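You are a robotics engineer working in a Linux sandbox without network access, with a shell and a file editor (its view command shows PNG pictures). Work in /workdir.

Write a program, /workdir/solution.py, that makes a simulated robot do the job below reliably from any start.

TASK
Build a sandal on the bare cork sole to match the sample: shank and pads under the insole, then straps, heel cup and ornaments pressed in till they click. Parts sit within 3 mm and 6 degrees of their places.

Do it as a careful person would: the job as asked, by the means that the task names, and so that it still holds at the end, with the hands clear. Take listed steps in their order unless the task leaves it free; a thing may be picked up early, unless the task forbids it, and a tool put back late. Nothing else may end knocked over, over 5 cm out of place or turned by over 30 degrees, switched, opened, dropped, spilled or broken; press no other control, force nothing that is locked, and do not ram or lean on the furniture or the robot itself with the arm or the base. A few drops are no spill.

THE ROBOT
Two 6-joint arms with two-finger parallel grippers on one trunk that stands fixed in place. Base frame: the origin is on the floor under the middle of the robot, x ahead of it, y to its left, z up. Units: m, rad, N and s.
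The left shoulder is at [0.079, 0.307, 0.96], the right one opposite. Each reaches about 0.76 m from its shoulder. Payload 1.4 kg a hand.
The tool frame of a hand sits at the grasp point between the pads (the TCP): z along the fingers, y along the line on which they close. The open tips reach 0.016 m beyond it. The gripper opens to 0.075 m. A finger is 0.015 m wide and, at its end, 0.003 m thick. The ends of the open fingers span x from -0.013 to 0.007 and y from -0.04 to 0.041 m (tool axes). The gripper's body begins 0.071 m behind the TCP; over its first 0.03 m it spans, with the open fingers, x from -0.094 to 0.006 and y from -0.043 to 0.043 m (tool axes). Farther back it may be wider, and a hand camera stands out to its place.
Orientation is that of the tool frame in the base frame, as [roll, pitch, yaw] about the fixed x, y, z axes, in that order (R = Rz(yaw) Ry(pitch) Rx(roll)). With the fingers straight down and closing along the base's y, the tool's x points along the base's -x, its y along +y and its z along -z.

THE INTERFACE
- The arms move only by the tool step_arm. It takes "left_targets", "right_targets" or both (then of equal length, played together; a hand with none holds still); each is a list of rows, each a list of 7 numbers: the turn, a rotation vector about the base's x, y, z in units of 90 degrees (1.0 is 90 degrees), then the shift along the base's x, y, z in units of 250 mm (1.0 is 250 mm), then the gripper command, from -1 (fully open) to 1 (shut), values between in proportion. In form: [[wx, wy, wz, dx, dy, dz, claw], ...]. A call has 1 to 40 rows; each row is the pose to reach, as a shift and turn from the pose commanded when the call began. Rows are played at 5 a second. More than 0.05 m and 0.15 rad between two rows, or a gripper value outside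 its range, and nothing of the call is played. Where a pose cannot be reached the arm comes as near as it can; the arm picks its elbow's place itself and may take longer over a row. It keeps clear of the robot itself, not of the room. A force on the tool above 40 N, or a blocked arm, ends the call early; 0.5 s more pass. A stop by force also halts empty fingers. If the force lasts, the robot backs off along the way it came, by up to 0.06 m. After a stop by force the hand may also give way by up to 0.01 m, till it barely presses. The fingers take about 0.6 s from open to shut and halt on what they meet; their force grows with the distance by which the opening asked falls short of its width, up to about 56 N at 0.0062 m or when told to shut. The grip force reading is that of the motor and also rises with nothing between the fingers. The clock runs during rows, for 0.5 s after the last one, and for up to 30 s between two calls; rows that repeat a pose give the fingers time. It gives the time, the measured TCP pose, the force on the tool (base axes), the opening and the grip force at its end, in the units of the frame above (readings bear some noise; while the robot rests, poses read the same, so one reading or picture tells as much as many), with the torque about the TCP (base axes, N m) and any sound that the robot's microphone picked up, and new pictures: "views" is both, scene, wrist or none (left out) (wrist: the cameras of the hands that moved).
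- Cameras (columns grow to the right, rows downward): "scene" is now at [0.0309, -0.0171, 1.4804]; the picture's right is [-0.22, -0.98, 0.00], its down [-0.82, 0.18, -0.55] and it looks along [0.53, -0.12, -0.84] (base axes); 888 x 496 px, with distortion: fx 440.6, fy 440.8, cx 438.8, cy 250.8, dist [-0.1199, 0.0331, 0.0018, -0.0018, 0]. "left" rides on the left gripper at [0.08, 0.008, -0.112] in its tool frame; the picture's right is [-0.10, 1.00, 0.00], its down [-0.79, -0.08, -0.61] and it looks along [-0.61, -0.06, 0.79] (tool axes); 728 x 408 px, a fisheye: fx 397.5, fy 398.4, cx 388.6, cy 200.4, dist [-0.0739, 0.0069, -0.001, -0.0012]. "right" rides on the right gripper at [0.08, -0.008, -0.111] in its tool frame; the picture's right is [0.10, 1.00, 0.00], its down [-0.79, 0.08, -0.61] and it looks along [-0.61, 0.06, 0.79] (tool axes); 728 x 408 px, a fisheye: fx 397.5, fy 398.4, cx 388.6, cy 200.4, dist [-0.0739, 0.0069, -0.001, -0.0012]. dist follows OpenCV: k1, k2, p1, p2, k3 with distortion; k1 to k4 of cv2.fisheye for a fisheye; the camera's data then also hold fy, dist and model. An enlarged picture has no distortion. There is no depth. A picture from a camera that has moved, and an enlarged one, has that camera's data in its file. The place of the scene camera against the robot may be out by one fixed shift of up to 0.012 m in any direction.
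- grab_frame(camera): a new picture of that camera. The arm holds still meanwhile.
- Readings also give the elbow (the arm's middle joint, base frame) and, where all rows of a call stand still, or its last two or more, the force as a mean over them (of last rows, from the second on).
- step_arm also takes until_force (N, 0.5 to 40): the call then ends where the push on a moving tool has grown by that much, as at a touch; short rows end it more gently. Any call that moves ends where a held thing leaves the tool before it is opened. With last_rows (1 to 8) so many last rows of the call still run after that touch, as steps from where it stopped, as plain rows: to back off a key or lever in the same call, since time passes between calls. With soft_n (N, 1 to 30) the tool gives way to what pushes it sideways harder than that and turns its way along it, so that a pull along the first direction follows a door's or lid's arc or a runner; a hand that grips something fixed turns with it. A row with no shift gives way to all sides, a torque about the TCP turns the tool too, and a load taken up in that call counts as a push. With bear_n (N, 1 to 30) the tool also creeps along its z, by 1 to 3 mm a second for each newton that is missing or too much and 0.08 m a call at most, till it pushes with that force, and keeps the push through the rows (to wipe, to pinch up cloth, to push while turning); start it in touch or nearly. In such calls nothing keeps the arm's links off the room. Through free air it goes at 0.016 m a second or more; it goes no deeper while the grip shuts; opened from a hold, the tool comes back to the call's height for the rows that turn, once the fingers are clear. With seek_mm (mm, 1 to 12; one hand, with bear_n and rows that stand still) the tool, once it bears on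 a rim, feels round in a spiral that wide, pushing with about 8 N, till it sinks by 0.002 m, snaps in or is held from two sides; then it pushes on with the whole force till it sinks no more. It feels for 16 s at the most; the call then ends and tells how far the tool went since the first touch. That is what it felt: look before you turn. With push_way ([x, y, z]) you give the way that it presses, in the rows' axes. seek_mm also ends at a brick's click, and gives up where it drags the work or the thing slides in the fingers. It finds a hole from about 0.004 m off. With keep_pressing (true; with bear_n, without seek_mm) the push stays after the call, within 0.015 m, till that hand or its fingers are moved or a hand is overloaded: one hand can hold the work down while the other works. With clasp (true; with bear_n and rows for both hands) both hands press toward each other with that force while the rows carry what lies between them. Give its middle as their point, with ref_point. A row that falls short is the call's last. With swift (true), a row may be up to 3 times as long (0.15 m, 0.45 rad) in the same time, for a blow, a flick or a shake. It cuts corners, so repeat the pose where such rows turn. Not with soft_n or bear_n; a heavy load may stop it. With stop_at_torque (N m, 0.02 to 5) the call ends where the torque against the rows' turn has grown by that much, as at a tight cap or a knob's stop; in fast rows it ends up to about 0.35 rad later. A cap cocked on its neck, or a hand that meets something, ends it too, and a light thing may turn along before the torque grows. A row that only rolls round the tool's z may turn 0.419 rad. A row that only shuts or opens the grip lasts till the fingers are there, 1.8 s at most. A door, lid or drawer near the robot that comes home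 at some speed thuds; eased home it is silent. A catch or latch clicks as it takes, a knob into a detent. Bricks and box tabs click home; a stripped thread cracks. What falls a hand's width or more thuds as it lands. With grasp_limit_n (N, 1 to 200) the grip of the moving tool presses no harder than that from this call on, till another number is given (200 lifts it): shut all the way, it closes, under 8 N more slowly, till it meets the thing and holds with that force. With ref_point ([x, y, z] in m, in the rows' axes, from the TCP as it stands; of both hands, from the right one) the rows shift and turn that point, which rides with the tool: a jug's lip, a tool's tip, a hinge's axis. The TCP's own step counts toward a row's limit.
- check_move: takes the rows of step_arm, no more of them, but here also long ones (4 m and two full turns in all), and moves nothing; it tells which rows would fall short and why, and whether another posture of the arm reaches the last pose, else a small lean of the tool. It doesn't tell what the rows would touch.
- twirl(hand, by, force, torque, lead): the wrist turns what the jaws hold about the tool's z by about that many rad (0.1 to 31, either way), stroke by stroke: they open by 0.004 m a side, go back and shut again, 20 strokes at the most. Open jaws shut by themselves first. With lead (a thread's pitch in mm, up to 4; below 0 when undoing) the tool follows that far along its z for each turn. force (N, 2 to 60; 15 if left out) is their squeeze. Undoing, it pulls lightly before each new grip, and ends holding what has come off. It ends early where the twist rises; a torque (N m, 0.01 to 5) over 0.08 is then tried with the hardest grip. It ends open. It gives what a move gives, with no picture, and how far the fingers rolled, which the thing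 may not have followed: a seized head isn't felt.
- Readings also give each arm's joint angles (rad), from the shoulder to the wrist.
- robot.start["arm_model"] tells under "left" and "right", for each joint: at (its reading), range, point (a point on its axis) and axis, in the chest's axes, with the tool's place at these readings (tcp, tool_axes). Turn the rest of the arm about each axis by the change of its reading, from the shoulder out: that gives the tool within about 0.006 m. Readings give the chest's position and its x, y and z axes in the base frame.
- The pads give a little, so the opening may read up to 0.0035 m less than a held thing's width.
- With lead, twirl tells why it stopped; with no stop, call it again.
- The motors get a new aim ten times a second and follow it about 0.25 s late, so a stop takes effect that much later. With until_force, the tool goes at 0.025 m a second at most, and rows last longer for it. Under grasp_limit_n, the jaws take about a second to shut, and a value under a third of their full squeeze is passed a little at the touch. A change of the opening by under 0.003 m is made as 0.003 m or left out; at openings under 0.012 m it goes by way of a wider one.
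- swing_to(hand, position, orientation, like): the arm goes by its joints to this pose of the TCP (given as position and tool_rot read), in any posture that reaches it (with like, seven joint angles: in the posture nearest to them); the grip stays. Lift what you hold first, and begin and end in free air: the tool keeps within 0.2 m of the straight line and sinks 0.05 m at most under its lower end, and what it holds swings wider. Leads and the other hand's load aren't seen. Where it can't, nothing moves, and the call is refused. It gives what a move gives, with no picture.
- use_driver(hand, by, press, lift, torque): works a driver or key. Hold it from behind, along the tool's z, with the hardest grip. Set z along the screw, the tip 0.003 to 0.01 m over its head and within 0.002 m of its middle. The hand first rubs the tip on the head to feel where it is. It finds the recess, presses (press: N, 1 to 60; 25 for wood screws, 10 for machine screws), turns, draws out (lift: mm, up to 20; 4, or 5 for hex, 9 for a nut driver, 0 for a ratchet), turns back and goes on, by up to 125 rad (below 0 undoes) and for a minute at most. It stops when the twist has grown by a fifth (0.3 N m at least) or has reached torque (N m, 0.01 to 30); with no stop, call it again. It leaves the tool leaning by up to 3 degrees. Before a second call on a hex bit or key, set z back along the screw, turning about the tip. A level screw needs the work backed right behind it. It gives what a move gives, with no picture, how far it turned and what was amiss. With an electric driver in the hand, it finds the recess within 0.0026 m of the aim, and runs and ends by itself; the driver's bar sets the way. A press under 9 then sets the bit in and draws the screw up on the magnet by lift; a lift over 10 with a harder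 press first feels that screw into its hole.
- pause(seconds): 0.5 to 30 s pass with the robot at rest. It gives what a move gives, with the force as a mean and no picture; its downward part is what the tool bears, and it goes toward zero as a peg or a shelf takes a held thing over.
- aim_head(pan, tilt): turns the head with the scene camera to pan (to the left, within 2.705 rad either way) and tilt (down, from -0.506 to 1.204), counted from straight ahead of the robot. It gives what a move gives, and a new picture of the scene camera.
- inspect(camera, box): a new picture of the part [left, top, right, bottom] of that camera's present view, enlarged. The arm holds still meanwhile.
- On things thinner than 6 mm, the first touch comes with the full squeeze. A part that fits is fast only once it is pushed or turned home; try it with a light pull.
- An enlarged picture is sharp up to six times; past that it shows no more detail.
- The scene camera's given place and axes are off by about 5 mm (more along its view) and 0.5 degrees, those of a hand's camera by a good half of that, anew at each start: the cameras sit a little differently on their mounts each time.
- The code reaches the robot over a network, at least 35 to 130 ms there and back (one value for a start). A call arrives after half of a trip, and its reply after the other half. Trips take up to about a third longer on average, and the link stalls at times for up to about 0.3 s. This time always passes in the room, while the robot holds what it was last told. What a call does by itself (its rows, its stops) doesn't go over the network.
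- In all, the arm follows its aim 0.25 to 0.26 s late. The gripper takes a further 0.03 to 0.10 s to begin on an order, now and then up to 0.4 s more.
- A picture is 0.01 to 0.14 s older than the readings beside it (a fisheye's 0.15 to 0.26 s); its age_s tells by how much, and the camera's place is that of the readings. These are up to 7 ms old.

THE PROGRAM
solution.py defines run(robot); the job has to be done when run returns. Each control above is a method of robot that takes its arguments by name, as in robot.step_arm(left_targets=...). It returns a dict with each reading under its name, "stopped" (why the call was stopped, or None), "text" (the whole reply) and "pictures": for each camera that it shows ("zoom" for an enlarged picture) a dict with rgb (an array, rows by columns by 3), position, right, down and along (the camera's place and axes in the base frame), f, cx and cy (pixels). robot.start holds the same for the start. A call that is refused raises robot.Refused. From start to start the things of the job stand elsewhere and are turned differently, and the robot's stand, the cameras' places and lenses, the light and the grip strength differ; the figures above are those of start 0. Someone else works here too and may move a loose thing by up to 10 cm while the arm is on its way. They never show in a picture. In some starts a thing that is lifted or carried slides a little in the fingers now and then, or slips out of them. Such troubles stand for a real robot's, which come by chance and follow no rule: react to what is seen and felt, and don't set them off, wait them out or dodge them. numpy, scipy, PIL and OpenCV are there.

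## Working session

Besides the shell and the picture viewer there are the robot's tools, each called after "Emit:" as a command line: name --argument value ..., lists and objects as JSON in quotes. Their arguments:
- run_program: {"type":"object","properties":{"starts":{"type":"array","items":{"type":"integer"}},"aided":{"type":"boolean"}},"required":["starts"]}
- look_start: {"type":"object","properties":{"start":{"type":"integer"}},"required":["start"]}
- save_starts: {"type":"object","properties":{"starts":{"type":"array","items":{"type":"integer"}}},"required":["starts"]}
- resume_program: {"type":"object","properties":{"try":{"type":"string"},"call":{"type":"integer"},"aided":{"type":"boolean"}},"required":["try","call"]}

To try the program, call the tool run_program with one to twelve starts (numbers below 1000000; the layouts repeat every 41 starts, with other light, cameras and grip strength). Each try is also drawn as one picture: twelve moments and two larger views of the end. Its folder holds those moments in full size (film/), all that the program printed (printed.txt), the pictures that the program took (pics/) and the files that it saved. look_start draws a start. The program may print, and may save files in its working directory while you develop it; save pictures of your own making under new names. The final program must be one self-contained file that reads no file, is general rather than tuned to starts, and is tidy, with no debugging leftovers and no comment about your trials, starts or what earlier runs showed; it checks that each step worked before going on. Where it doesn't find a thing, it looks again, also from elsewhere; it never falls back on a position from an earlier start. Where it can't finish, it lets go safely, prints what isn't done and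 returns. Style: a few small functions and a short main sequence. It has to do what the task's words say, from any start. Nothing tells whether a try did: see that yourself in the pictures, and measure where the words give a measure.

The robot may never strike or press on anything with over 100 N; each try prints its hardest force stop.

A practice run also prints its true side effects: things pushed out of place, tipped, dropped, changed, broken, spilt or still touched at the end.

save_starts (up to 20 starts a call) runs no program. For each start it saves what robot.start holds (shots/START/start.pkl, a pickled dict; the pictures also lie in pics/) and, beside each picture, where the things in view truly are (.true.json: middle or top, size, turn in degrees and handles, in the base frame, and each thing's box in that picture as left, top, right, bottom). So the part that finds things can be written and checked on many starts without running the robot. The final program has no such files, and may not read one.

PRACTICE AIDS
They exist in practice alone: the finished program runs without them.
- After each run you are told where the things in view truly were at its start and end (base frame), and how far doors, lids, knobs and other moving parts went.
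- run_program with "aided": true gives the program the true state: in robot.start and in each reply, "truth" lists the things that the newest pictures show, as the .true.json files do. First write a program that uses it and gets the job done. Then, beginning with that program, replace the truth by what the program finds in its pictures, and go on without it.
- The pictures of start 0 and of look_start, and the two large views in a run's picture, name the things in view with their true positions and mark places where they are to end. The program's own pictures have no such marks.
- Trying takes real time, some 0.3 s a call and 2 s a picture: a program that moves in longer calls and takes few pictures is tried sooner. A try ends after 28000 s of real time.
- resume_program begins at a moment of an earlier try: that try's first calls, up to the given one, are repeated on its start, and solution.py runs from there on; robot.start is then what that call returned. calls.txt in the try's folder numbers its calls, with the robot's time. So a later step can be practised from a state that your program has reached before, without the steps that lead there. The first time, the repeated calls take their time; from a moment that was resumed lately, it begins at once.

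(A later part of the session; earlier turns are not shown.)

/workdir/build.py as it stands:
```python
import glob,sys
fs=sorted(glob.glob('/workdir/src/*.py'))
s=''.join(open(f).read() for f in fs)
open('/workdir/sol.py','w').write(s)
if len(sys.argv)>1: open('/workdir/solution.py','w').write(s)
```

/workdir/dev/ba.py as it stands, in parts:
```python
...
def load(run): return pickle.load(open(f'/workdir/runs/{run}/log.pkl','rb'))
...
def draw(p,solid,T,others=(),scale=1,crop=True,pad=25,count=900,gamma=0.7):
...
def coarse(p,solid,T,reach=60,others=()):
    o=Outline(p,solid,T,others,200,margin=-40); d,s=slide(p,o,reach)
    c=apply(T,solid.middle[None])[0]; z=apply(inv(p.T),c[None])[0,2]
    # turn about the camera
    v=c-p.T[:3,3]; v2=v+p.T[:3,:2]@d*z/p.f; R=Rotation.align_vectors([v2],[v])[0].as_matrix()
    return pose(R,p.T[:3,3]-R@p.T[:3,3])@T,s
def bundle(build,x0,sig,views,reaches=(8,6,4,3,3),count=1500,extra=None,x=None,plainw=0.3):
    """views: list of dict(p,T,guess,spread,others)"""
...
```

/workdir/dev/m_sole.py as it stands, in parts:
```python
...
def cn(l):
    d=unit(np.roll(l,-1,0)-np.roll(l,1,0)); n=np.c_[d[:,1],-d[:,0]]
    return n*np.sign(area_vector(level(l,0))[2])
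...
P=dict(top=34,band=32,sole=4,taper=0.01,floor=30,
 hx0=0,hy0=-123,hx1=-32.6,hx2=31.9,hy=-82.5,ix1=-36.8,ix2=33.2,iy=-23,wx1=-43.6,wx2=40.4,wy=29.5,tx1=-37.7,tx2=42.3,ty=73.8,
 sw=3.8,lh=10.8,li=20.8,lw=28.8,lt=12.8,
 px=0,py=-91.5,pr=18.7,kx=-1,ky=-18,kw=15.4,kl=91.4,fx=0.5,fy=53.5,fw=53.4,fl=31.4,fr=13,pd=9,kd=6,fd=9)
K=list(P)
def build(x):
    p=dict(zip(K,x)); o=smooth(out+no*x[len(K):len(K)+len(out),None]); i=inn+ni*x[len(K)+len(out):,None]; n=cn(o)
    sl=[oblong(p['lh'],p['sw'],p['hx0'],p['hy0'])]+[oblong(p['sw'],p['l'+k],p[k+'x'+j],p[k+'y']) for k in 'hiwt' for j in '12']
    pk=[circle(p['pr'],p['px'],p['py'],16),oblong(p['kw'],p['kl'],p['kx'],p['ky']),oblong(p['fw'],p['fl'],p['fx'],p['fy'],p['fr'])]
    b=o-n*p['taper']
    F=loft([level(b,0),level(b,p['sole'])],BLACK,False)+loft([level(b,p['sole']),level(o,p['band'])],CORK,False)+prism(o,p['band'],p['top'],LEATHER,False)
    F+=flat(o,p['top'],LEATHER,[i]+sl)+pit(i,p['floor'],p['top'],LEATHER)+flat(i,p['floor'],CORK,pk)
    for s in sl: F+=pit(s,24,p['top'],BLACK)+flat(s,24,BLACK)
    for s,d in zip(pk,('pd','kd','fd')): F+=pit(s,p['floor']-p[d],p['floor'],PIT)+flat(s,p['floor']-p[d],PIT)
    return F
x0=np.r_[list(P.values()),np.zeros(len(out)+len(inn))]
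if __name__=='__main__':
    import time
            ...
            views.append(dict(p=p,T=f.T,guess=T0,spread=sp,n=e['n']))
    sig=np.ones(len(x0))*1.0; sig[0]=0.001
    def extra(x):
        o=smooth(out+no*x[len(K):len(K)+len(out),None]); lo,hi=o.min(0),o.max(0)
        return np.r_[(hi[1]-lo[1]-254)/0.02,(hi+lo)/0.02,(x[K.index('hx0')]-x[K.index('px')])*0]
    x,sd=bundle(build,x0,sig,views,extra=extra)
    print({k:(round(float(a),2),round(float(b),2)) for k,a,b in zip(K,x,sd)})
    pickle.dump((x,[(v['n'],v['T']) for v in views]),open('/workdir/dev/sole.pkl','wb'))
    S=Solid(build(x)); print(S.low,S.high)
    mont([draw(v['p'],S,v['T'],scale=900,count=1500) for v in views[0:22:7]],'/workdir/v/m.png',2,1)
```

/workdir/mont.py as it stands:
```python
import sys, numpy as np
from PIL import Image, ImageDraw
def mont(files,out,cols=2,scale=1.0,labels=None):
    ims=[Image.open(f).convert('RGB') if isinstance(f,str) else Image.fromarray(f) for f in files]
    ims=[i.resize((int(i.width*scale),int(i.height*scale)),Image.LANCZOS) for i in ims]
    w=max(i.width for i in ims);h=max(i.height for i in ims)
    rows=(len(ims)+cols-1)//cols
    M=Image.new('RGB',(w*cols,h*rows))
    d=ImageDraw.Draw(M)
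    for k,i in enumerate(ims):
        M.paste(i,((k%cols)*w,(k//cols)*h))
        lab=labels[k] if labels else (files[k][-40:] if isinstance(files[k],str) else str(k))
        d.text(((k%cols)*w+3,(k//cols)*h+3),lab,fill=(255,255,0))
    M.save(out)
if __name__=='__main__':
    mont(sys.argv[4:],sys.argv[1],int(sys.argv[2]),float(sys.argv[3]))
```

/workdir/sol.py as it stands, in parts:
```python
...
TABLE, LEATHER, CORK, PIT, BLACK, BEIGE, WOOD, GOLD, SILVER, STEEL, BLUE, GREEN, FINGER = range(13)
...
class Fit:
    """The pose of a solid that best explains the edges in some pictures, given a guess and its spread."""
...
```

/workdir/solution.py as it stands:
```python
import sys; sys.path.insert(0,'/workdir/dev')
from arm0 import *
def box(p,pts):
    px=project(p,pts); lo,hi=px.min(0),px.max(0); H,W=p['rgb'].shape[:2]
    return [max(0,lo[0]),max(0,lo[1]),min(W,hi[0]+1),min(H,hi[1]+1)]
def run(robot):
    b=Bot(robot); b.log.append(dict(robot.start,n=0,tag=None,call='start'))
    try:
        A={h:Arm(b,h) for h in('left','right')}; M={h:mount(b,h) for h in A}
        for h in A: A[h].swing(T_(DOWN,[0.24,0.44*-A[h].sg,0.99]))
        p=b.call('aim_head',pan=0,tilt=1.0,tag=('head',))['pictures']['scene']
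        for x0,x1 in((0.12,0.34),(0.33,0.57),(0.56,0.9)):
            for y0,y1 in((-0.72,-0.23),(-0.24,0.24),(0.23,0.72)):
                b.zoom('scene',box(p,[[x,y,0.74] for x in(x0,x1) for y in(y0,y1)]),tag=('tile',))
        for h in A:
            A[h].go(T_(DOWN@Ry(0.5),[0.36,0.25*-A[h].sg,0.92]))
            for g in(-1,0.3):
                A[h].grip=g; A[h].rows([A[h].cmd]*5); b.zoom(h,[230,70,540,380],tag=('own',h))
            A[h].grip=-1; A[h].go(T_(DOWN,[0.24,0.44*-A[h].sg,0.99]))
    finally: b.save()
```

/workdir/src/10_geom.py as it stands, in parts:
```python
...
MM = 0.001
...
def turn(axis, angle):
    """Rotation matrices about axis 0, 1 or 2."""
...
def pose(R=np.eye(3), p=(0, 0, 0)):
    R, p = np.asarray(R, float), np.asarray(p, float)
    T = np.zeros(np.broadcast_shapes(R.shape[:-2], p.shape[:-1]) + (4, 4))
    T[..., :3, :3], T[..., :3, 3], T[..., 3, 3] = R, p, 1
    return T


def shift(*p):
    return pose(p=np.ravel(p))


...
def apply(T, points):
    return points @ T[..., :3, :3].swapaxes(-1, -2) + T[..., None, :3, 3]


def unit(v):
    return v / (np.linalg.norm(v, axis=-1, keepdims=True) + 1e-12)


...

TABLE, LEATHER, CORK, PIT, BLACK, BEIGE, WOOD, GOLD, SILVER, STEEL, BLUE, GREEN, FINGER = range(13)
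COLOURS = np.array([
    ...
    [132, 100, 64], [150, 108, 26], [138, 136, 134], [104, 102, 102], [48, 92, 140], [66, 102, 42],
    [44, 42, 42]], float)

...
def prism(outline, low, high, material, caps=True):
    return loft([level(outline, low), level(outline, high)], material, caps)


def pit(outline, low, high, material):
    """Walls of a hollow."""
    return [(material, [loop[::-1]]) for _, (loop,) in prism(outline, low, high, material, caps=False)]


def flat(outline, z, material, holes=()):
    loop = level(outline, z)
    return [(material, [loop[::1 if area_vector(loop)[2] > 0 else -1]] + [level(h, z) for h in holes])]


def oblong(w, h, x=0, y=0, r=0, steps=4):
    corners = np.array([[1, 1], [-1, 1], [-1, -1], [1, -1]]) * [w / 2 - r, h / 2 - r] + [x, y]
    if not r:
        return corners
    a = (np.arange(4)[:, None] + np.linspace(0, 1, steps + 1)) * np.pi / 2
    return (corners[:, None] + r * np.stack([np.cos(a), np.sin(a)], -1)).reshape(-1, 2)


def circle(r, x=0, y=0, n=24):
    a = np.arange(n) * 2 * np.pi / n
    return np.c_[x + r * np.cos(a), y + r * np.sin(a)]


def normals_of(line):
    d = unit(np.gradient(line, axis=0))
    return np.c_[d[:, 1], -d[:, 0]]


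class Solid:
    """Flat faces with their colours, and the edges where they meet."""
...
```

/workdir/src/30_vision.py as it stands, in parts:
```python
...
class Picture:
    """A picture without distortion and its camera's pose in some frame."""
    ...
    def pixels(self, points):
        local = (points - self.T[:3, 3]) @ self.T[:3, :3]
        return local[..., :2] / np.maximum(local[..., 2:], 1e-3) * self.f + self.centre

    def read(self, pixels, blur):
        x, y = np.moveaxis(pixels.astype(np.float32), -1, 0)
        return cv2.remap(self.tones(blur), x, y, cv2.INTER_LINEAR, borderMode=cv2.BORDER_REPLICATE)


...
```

View /workdir/v/m.png

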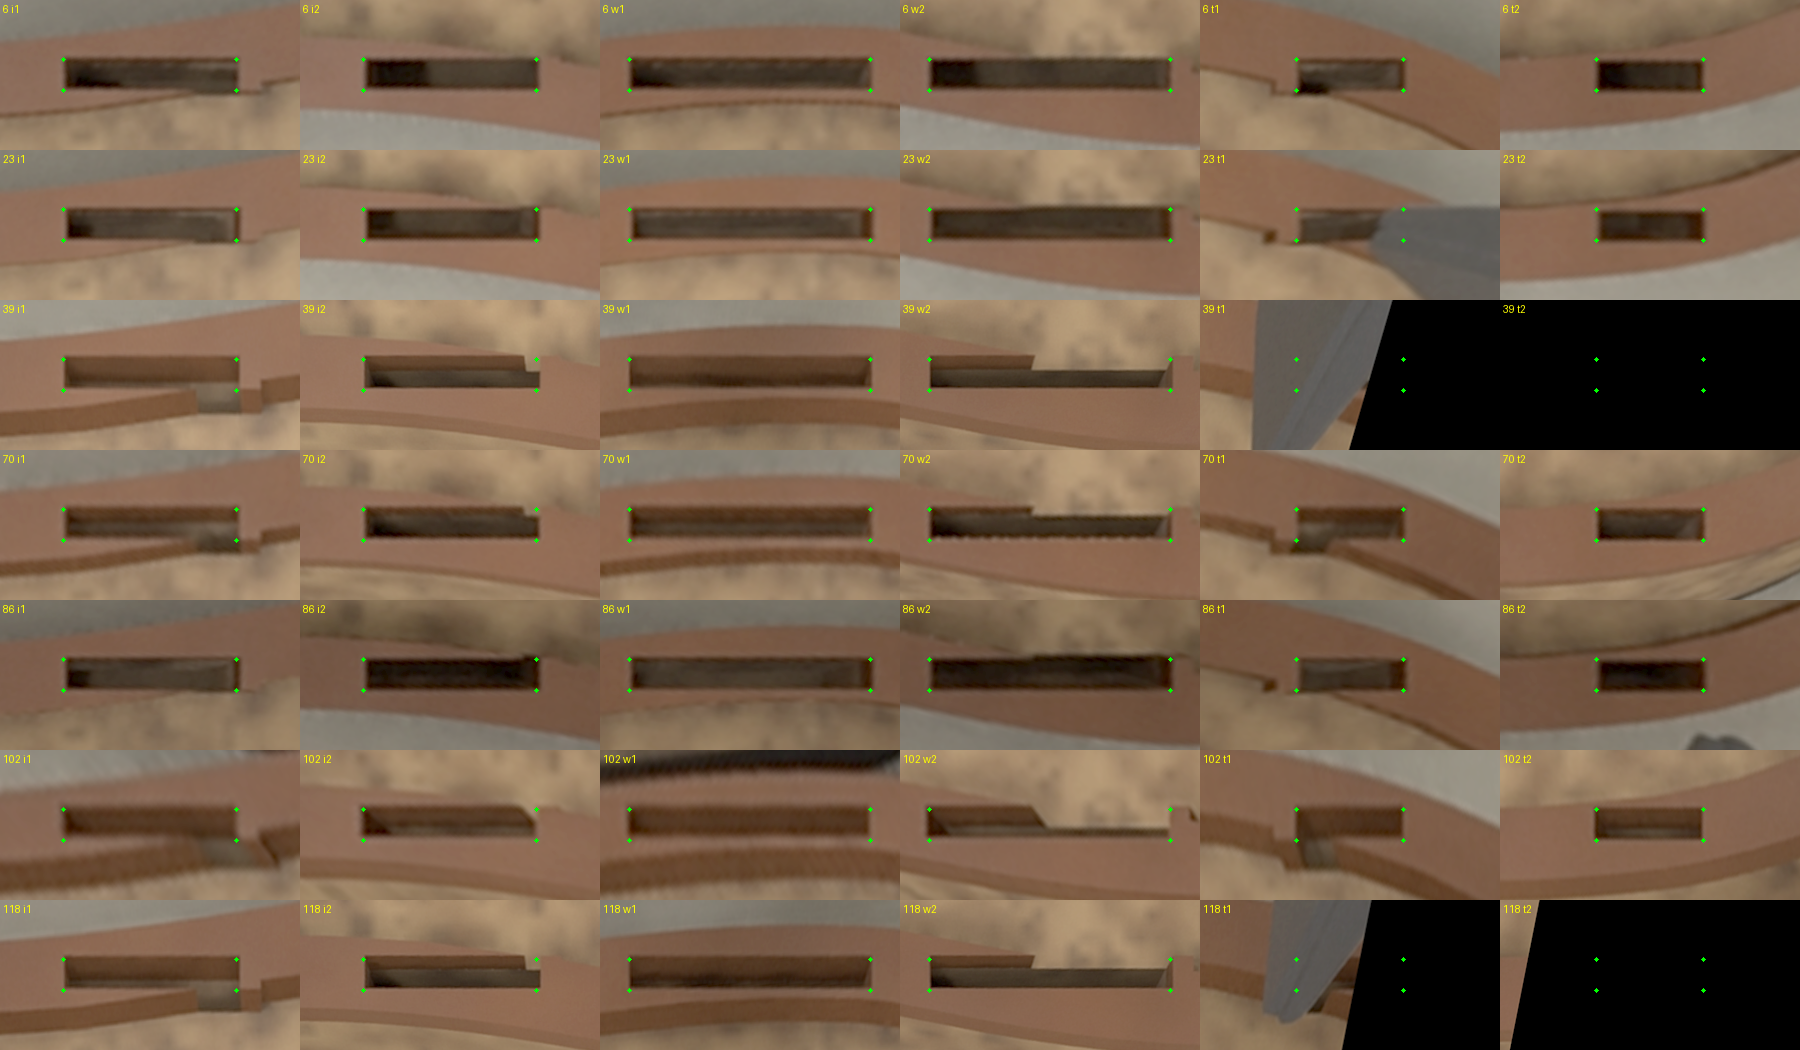

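```bash
cd /workdir && python3 - <<'E'
s=open('src/10_geom.py').read()
s=s.replace("BLUE, GREEN, FINGER = range(13)","BLUE, GREEN, FINGER, SHADE = range(14)").replace("[44, 42, 42]], float)","[44, 42, 42], [72, 40, 20]], float)")
open('src/10_geom.py','w').write(s)
s=open('dev/m_sole.py').read()
s=s.replace("pit(i,p['floor'],p['top'],LEATHER)","pit(i,p['floor'],p['top'],SHADE)").replace("for s in sl: F+=pit(s,24,p['top'],BLACK)+flat(s,24,BLACK)","for s in sl: F+=pit(s,24,p['top'],SHADE)+flat(s,24,SHADE)")
s=s.replace("    sig=np.ones(len(x0))*1.0; sig[0]=0.001\n","    sig=np.ones(len(x0))*1.0; sig[0]=0.001\n    for k in('sw','lh','li','lw','lt'): sig[K.index(k)]=0.002\n    xs=pickle.load(open('/workdir/dev/sole.pkl','rb')); x1=xs[0].copy()\n    for k in('sw','lh','li','lw','lt'): x1[K.index(k)]=P[k]\n    for v,(n,T) in zip(views,xs[1]): v['T']=T\n")
s=s.replace("x,sd=bundle(build,x0,sig,views,extra=extra)","x,sd=bundle(build,x0,sig,views,reaches=(3,3,2.5,2.5,2),extra=extra,x=x1)").replace("/dev/sole.pkl','wb'","/dev/sole2.pkl','wb'").replace("views[0:22:7]],'/workdir/v/m.png',2,1)","views[0:22:21]],'/workdir/v/m.png',2,1)")
open('dev/m_sole.py','w').write(s)
E
python3 build.py; python3 dev/m_sole.py | tail -9
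cat > dev/t4.py <<'E'
from m_sole import *
import m_sole
x,vs=pickle.load(open('/workdir/dev/sole2.pkl','rb')); i=inn+ni*x[len(K)+len(out):,None]; o=out+no*x[len(K):len(K)+len(out),None]
print(o.round(1).tolist()); print(i.round(1).tolist())
ins=i-cn(i)*1.0; S=Solid(prism(ins,0,4,BEIGE)); print(S.low,S.high)
T0=pose(turn(2,np.radians(174)),[0.344,0.203,0.756])@shift(-S.middle); ims=[]
def rect(pic,T,cx,cy,w,h,z,res):
    Y,X=np.meshgrid(np.arange(-w/2,w/2,res)+cy,np.arange(-h/2,h/2,res)+cx)
    px=pic.pixels(apply(T,np.stack([X,Y,0*X+z],-1)*MM)).astype(np.float32)
    return (255*(cv2.remap(pic.rgb,px[...,0],px[...,1],cv2.INTER_CUBIC)/255.)**0.9).astype(np.uint8)
def dots(im,P,c):
    for p in P: cv2.circle(im,(int((p[1]+135)/.15),int((p[0]+50)/.15)),2,c,-1)
L={e['n']:e for e in load('009_start1')}
im=rect(Picture(L[6]['pictures']['zoom']),vs[0][1],0,0,270,100,34,.15); dots(im,i,(0,255,0)); dots(im,o,(0,255,255)); ims.append(im)
for e in load('008_start1'):
    if e['n'] in(196,204):
        p=Picture(e['pictures']['zoom']); T,s=coarse(p,S,T0,40); f=Fit([(p,())],S,T0,[.006]*3+[.04]*3,(16,12,8,6,4,3),T); print(f.quality)
        im=rect(p,f.T,0,0,270,100,4,.15); dots(im,ins,(255,0,0)); ims.append(im)
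mont(ims,'/workdir/v/m.png',1,1)
E
python3 dev/t4.py
```

```text
126 right 0.32 0.53 [ 2.878  3.846  1.348  2.232 -1.5   -0.49 ] 0.04 0.12
reach 3 inl/rms [0.936 0.235] dx 0.563
reach 3 inl/rms [0.939 0.234] dx 0.176
reach 2.5 inl/rms [0.946 0.213] dx 0.359
reach 2.5 inl/rms [0.948 0.212] dx 0.195
reach 2 inl/rms [0.96  0.186] dx 0.262
[0.96 0.97 0.96 0.98 0.94 0.94 0.98 0.95 0.98 0.95 0.97 0.94 0.98 0.98 0.97 0.97 0.96 0.93 0.92 0.98 0.97 0.94 0.96 0.95 0.98 0.94 0.97]
{'top': (34.0, 0.0), 'band': (31.07, 0.01), 'sole': (5.03, 0.01), 'taper': (0.11, 0.01), 'floor': (31.19, 0.01), 'hx0': (-0.61, 0.03), 'hy0': (-123.81, 0.05), 'hx1': (-33.1, 0.02), 'hx2': (31.77, 0.02), 'hy': (-83.15, 0.04), 'ix1': (-37.08, 0.02), 'ix2': (33.24, 0.02), 'iy': (-23.39, 0.03), 'wx1': (-43.72, 0.02), 'wx2': (40.67, 0.02), 'wy': (29.12, 0.03), 'tx1': (-37.74, 0.02), 'tx2': (42.64, 0.02), 'ty': (73.5, 0.02), 'sw': (3.8, 0.0), 'lh': (10.8, 0.0), 'li': (20.8, 0.0), 'lw': (28.8, 0.0), 'lt': (12.8, 0.0), 'px': (-0.49, 0.02), 'py': (-92.06, 0.04), 'pr': (18.74, 0.01), 'kx': (-1.53, 0.01), 'ky': (-18.36, 0.03), 'kw': (15.13, 0.01), 'kl': (91.82, 0.02), 'fx': (0.46, 0.01), 'fy': (53.28, 0.02), 'fw': (53.64, 0.02), 'fl': (31.4, 0.01), 'fr': (12.76, 0.03), 'pd': (8.9, 0.04), 'kd': (5.97, 0.02), 'fd': (8.83, 0.04)}
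[-0.049 -0.127  0.   ] [0.049 0.127 0.034]
[[0.6, -126.7], [-9.6, -126.9], [-19.8, -122.6], [-28.2, -114.7], [-33.7, -104.8], [-36.6, -92.7], [-38.9, -72.6], [-40.1, -52.5], [-41.7, -32.5], [-44.5, -12.6], [-47.4, 7.5], [-48.9, 22.5], [-49.5, 37.5], [-48.3, 52.5], [-45.6, 67.5], [-41.2, 82.5], [-34.0, 97.6], [-24.7, 110.3], [-13.7, 120.2], [-3.2, 125.3], [7.6, 127.0], [17.6, 125.4], [26.3, 120.1], [35.1, 110.4], [41.8, 97.4], [46.6, 82.5], [48.8, 67.5], [49.5, 52.5], [48.8, 37.5], [46.7, 22.5], [43.8, 7.5], [40.2, -12.5], [37.8, -32.5], [37.4, -52.5], [37.2, -72.5], [35.6, -92.4], [32.8, -104.4], [27.6, -114.1], [19.9, -121.8], [10.7, -126.3]]
[[0.6, -120.3], [-7.6, -118.7], [-15.9, -115.2], [-23.3, -107.0], [-27.1, -96.7], [-30.3, -72.6], [-31.5, -52.5], [-32.9, -32.5], [-35.8, -12.6], [-38.6, 7.5], [-40.2, 22.5], [-40.9, 37.5], [-39.5, 52.5], [-37.3, 65.5], [-33.1, 79.6], [-27.0, 92.5], [-18.7, 104.4], [-9.6, 112.5], [-0.3, 117.2], [8.6, 118.5], [15.8, 117.1], [22.0, 112.4], [28.6, 104.5], [34.1, 93.5], [38.5, 79.5], [40.0, 67.5], [40.9, 52.5], [38.9, 37.6], [38.7, 22.3], [35.0, 7.5], [31.4, -12.5], [29.1, -32.5], [28.6, -52.5], [28.6, -72.5], [27.0, -92.5], [24.2, -102.3], [20.3, -109.3], [15.5, -114.3], [8.1, -118.1]]
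[-0.04  -0.119  0.   ] [0.04  0.118 0.004]
0.878
0.9285714285714286
```

View /workdir/v/m.png

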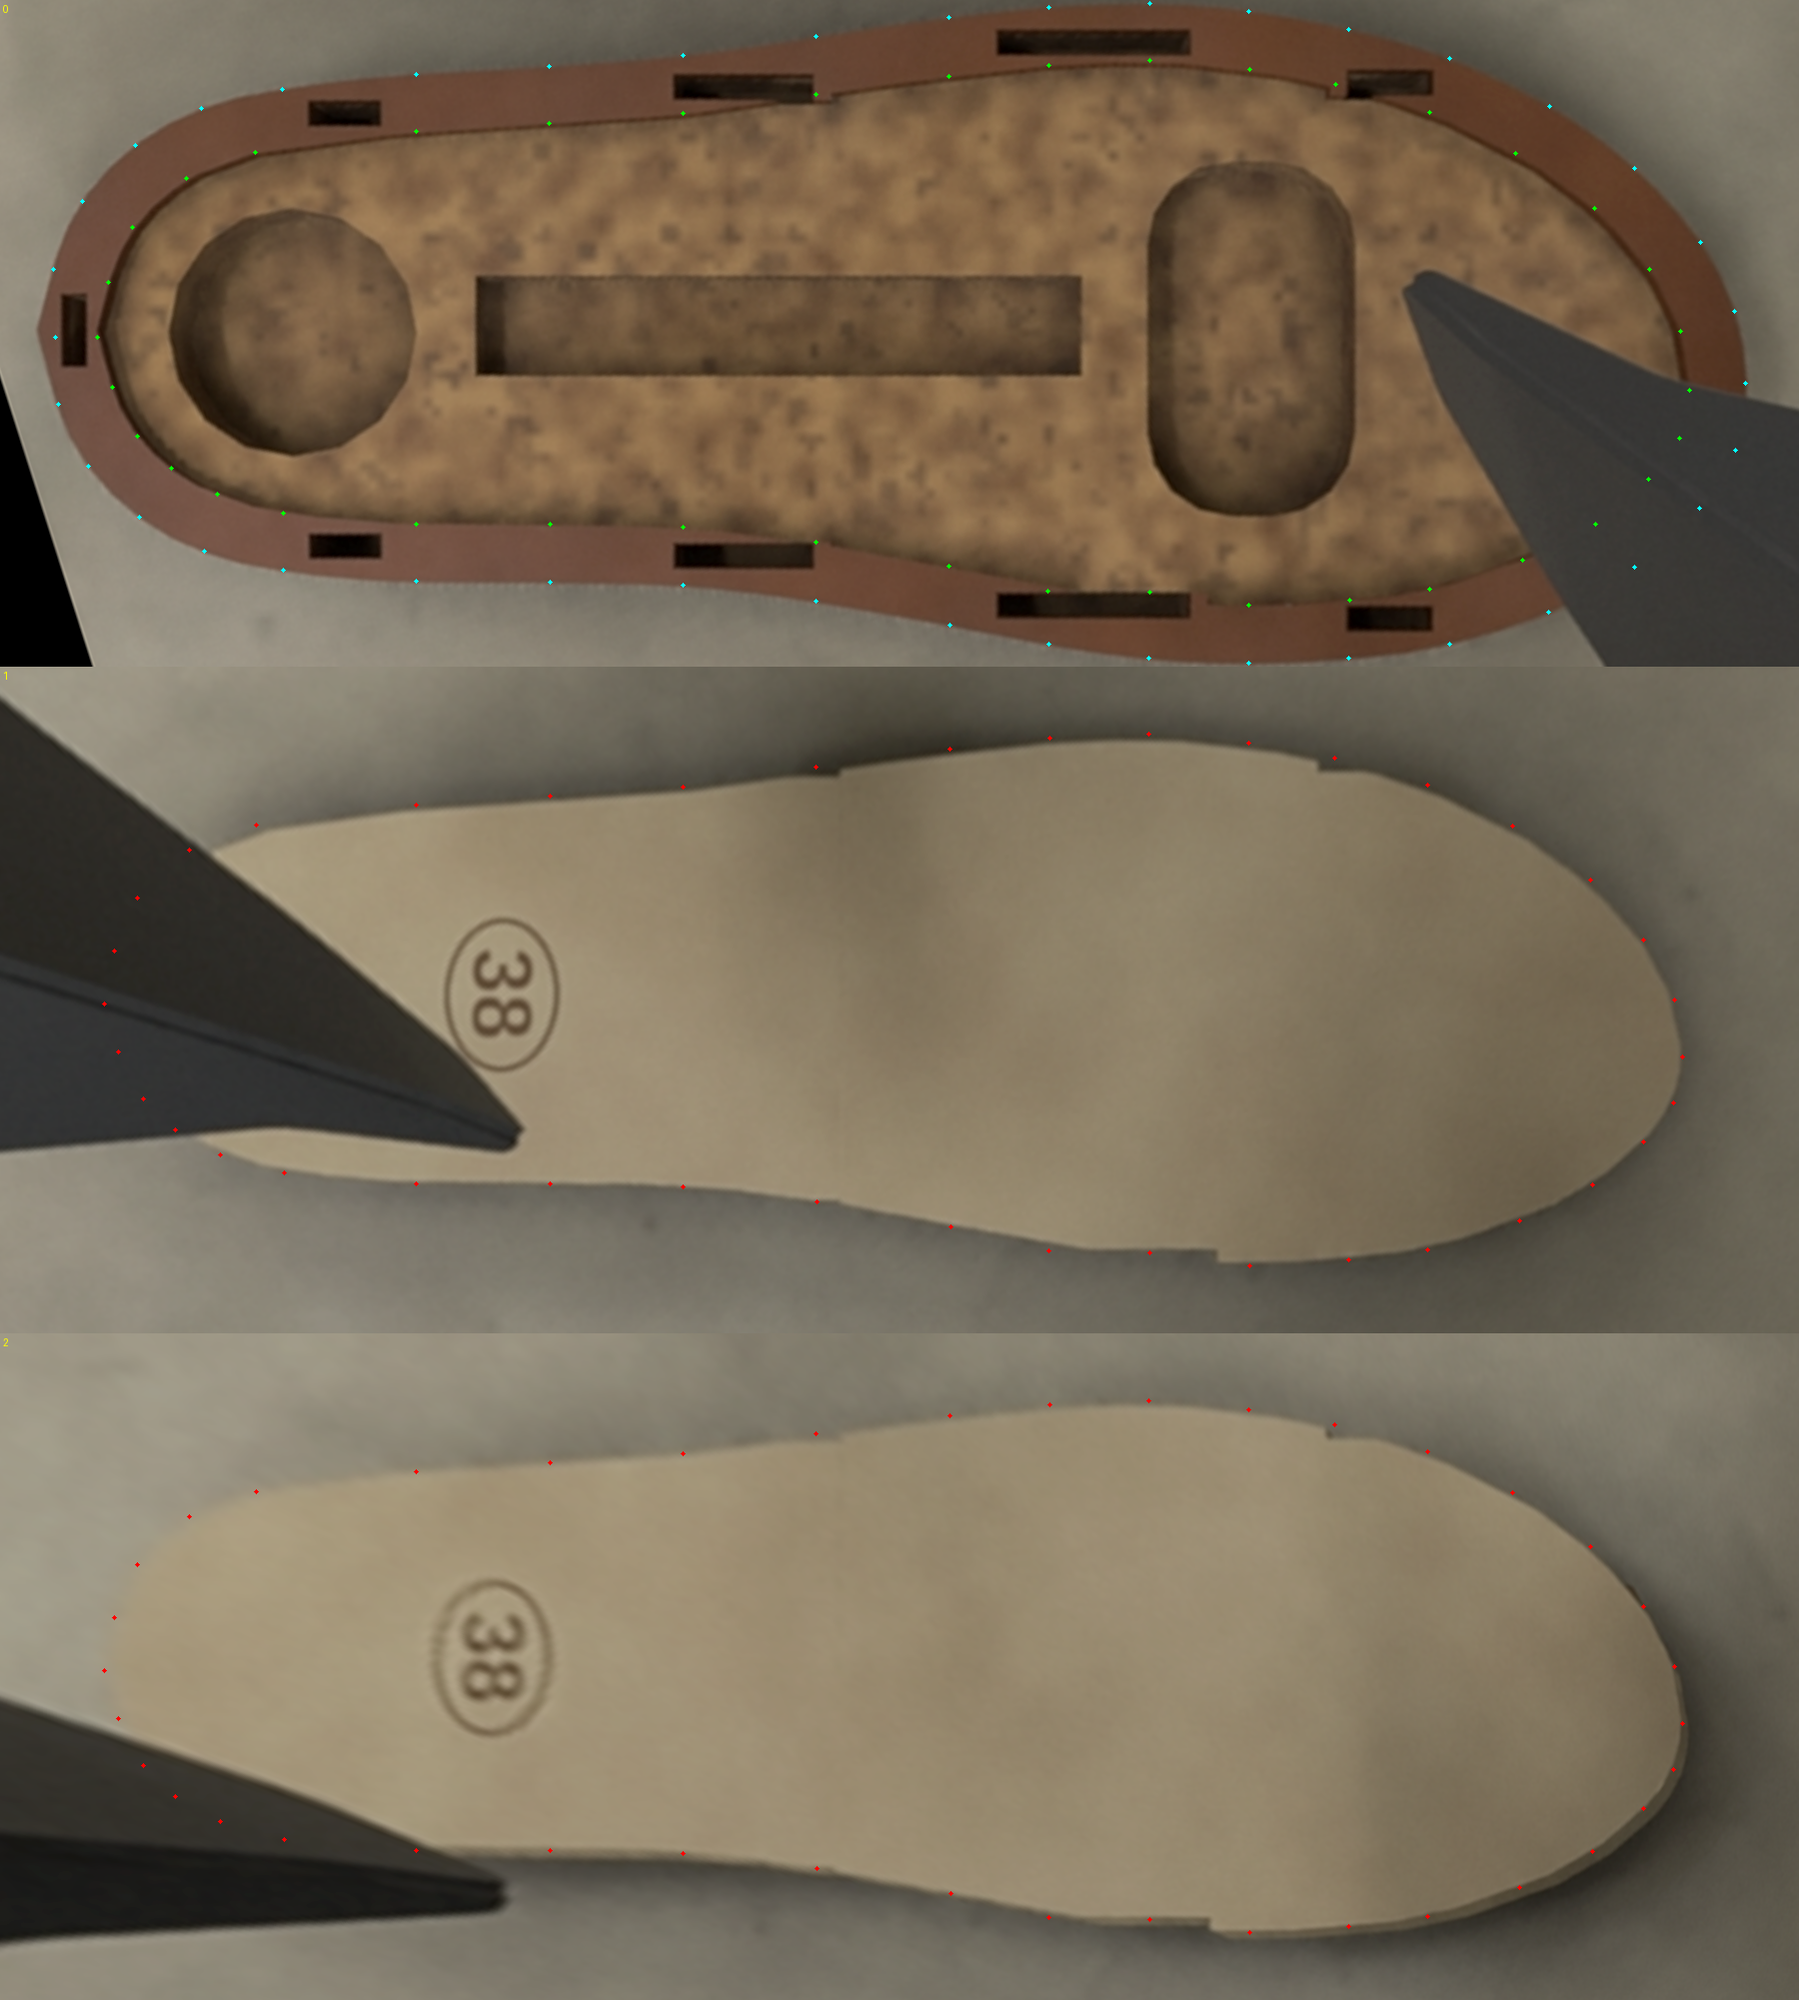

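```bash
cd /workdir && cat > dev/m_sole2.py <<'E'
from ba import *
from scipy.interpolate import CubicSpline
import m_sole
x,vs=pickle.load(open('/workdir/dev/sole2.pkl','rb')); p0=dict(zip(m_sole.K,x)); s=0.991; dy=1.15
o=m_sole.out+m_sole.no*x[len(m_sole.K):len(m_sole.K)+40,None]; o[0]=(0,-129.3)
o=(o+[0,dy])*s; o[0]=(-0.6,-127)
t=np.r_[0,np.cumsum(np.linalg.norm(np.diff(np.r_[o,o[:1]],axis=0),axis=1))]; sp=CubicSpline(t,np.r_[o,o[:1]])
tt=np.linspace(0,t[-1],2000); d=sp(tt,1); run=np.cumsum(1+60*np.abs(np.gradient(np.unwrap(np.arctan2(d[:,1],d[:,0])),tt))); 
base=sp(np.interp(np.linspace(run[0],run[-1],31),run,tt)); nb=normals_of(base); nb[0]=nb[-1]=(0,1)
def curve(points,count):
    points=np.asarray(points,float); t=np.r_[0,np.cumsum(np.linalg.norm(np.diff(points,axis=0),axis=1))]
    return CubicSpline(t,points)(np.interp(np.linspace(0,len(t)-1,count),np.arange(len(t)),t))
def inset(outline,by):
    return outline+by*unit(np.roll(outline,-1,0)-np.roll(outline,1,0))[:,::-1]*[1,-1]
P={k:v*s if k[-1]!='y' and k!='hy0' else (v+dy)*s for k,v in p0.items() if k not in('top','band','sole','taper','floor','sw','lh','li','lw','lt','pd','kd','fd')}
P.update(top=34,band=31,sole=5,floor=31,ins=8.5,pd=9,kd=6,fd=9); K=list(P)
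def build(x):
    p=dict(zip(K,x)); c=base+nb*np.r_[x[len(K):],x[len(K)]][:,None]; build.c=c; o=curve(c,91)[:-1]; i=inset(o,p['ins'])
    sl=[oblong(10.8,3.8,p['hx0'],p['hy0'])]+[oblong(3.8,l,p[k+'x'+j],p[k+'y']) for k,l in zip('hiwt',(10.8,20.8,28.8,12.8)) for j in '12']
    pk=[circle(p['pr'],p['px'],p['py'],16),oblong(p['kw'],p['kl'],p['kx'],p['ky']),oblong(p['fw'],p['fl'],p['fx'],p['fy'],p['fr'])]
    F=prism(o,0,p['sole'],BLACK,False)+prism(o,p['sole'],p['band'],CORK,False)+prism(o,p['band'],p['top'],LEATHER,False)
    F+=flat(o,p['top'],LEATHER,[i]+sl)+pit(i,p['floor'],p['top'],SHADE)+flat(i,p['floor'],CORK,pk)
    for q in sl: F+=pit(q,24,p['top'],SHADE)+flat(q,24,SHADE)
    for q,d in zip(pk,('pd','kd','fd')): F+=pit(q,p['floor']-p[d],p['floor'],PIT)+flat(q,p['floor']-p[d],PIT)
    return F
if __name__=='__main__':
    x0=np.r_[list(P.values()),np.zeros(30)]; S=Solid(build(x0)); print(S.low,S.high); L={e['n']:e for e in load('009_start1')}; views=[]
    for n,T in vs:
        p=Picture(L[n]['pictures']['zoom']); T=T@shift(0,-dy*MM,0); T[:3,3]=p.T[:3,3]+(T[:3,3]-p.T[:3,3])*s
        views.append(dict(p=p,T=T,guess=T,spread=[.02]*3+[.1]*3,n=n))
    sig=np.ones(len(x0))*.7; sig[K.index('top')]=.001
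    def extra(x):
        build(x); o=curve(build.c,91); lo,hi=o.min(0),o.max(0); return np.r_[(hi[1]-lo[1]-254)/0.02,(hi+lo)/0.02,(x[K.index('kl')]-91.05)/0.02]
    x,sd=bundle(build,x0,sig,views,reaches=(5,4,3,2.5,2.5,2),extra=extra)
    print({k:round(float(a),2) for k,a in zip(K,x)}); S=Solid(build(x)); print(S.low*1e3,S.high*1e3); print(build.c.round(1).tolist())
    pickle.dump((x,[(v['n'],v['T']) for v in views]),open('/workdir/dev/sole3.pkl','wb'))
    mont([draw(v['p'],S,v['T'],scale=900,count=1500) for v in views[0:22:21]],'/workdir/v/m.png',2,1)
E
python3 dev/m_sole2.py
```

```text
[-0.049 -0.127  0.   ] [0.049 0.127 0.034]
reach 5 inl/rms [0.924 0.319] dx 0.474
reach 4 inl/rms [0.93  0.289] dx 0.102
reach 3 inl/rms [0.941 0.252] dx 0.125
reach 2.5 inl/rms [0.951 0.227] dx 0.088
reach 2.5 inl/rms [0.952 0.227] dx 0.046
reach 2 inl/rms [0.96  0.199] dx 0.086
[0.96 0.98 0.96 0.98 0.93 0.94 0.98 0.94 0.96 0.94 0.99 0.95 0.98 0.98 0.97 0.97 0.96 0.94 0.92 0.98 0.97 0.93 0.97 0.93 0.98 0.94 0.98]
{'hx0': -0.73, 'hy0': -122.44, 'hx1': -33.01, 'hx2': 31.45, 'hy': -82.0, 'ix1': -36.94, 'ix2': 32.94, 'iy': -22.51, 'wx1': -43.55, 'wx2': 40.34, 'wy': 29.69, 'tx1': -37.56, 'tx2': 42.34, 'ty': 73.81, 'px': -0.61, 'py': -90.86, 'pr': 18.64, 'kx': -1.62, 'ky': -17.57, 'kw': 15.04, 'kl': 91.1, 'fx': 0.38, 'fy': 53.74, 'fw': 53.35, 'fl': 31.25, 'fr': 12.69, 'top': 34.0, 'band': 31.02, 'sole': 5.13, 'floor': 31.2, 'ins': 8.64, 'pd': 8.86, 'kd': 5.95, 'fd': 8.78}
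[ -49.162 -127.014    0.   ] [ 49.163 127.021  33.999]
[[-0.6, -127.0], [-17.9, -122.3], [-26.6, -115.2], [-33.3, -104.1], [-37.2, -87.1], [-39.5, -59.7], [-41.7, -30.8], [-45.9, -1.4], [-48.9, 26.0], [-48.6, 48.6], [-44.4, 71.7], [-37.4, 91.2], [-27.2, 107.4], [-15.2, 119.1], [-3.3, 125.3], [8.7, 127.0], [18.4, 125.1], [28.0, 118.5], [37.1, 106.7], [44.6, 89.0], [48.3, 68.9], [49.0, 44.9], [45.8, 20.4], [40.3, -9.2], [37.3, -34.7], [37.0, -63.7], [35.6, -88.6], [31.9, -104.3], [25.2, -115.3], [16.5, -122.4], [-0.6, -127.0]]
```

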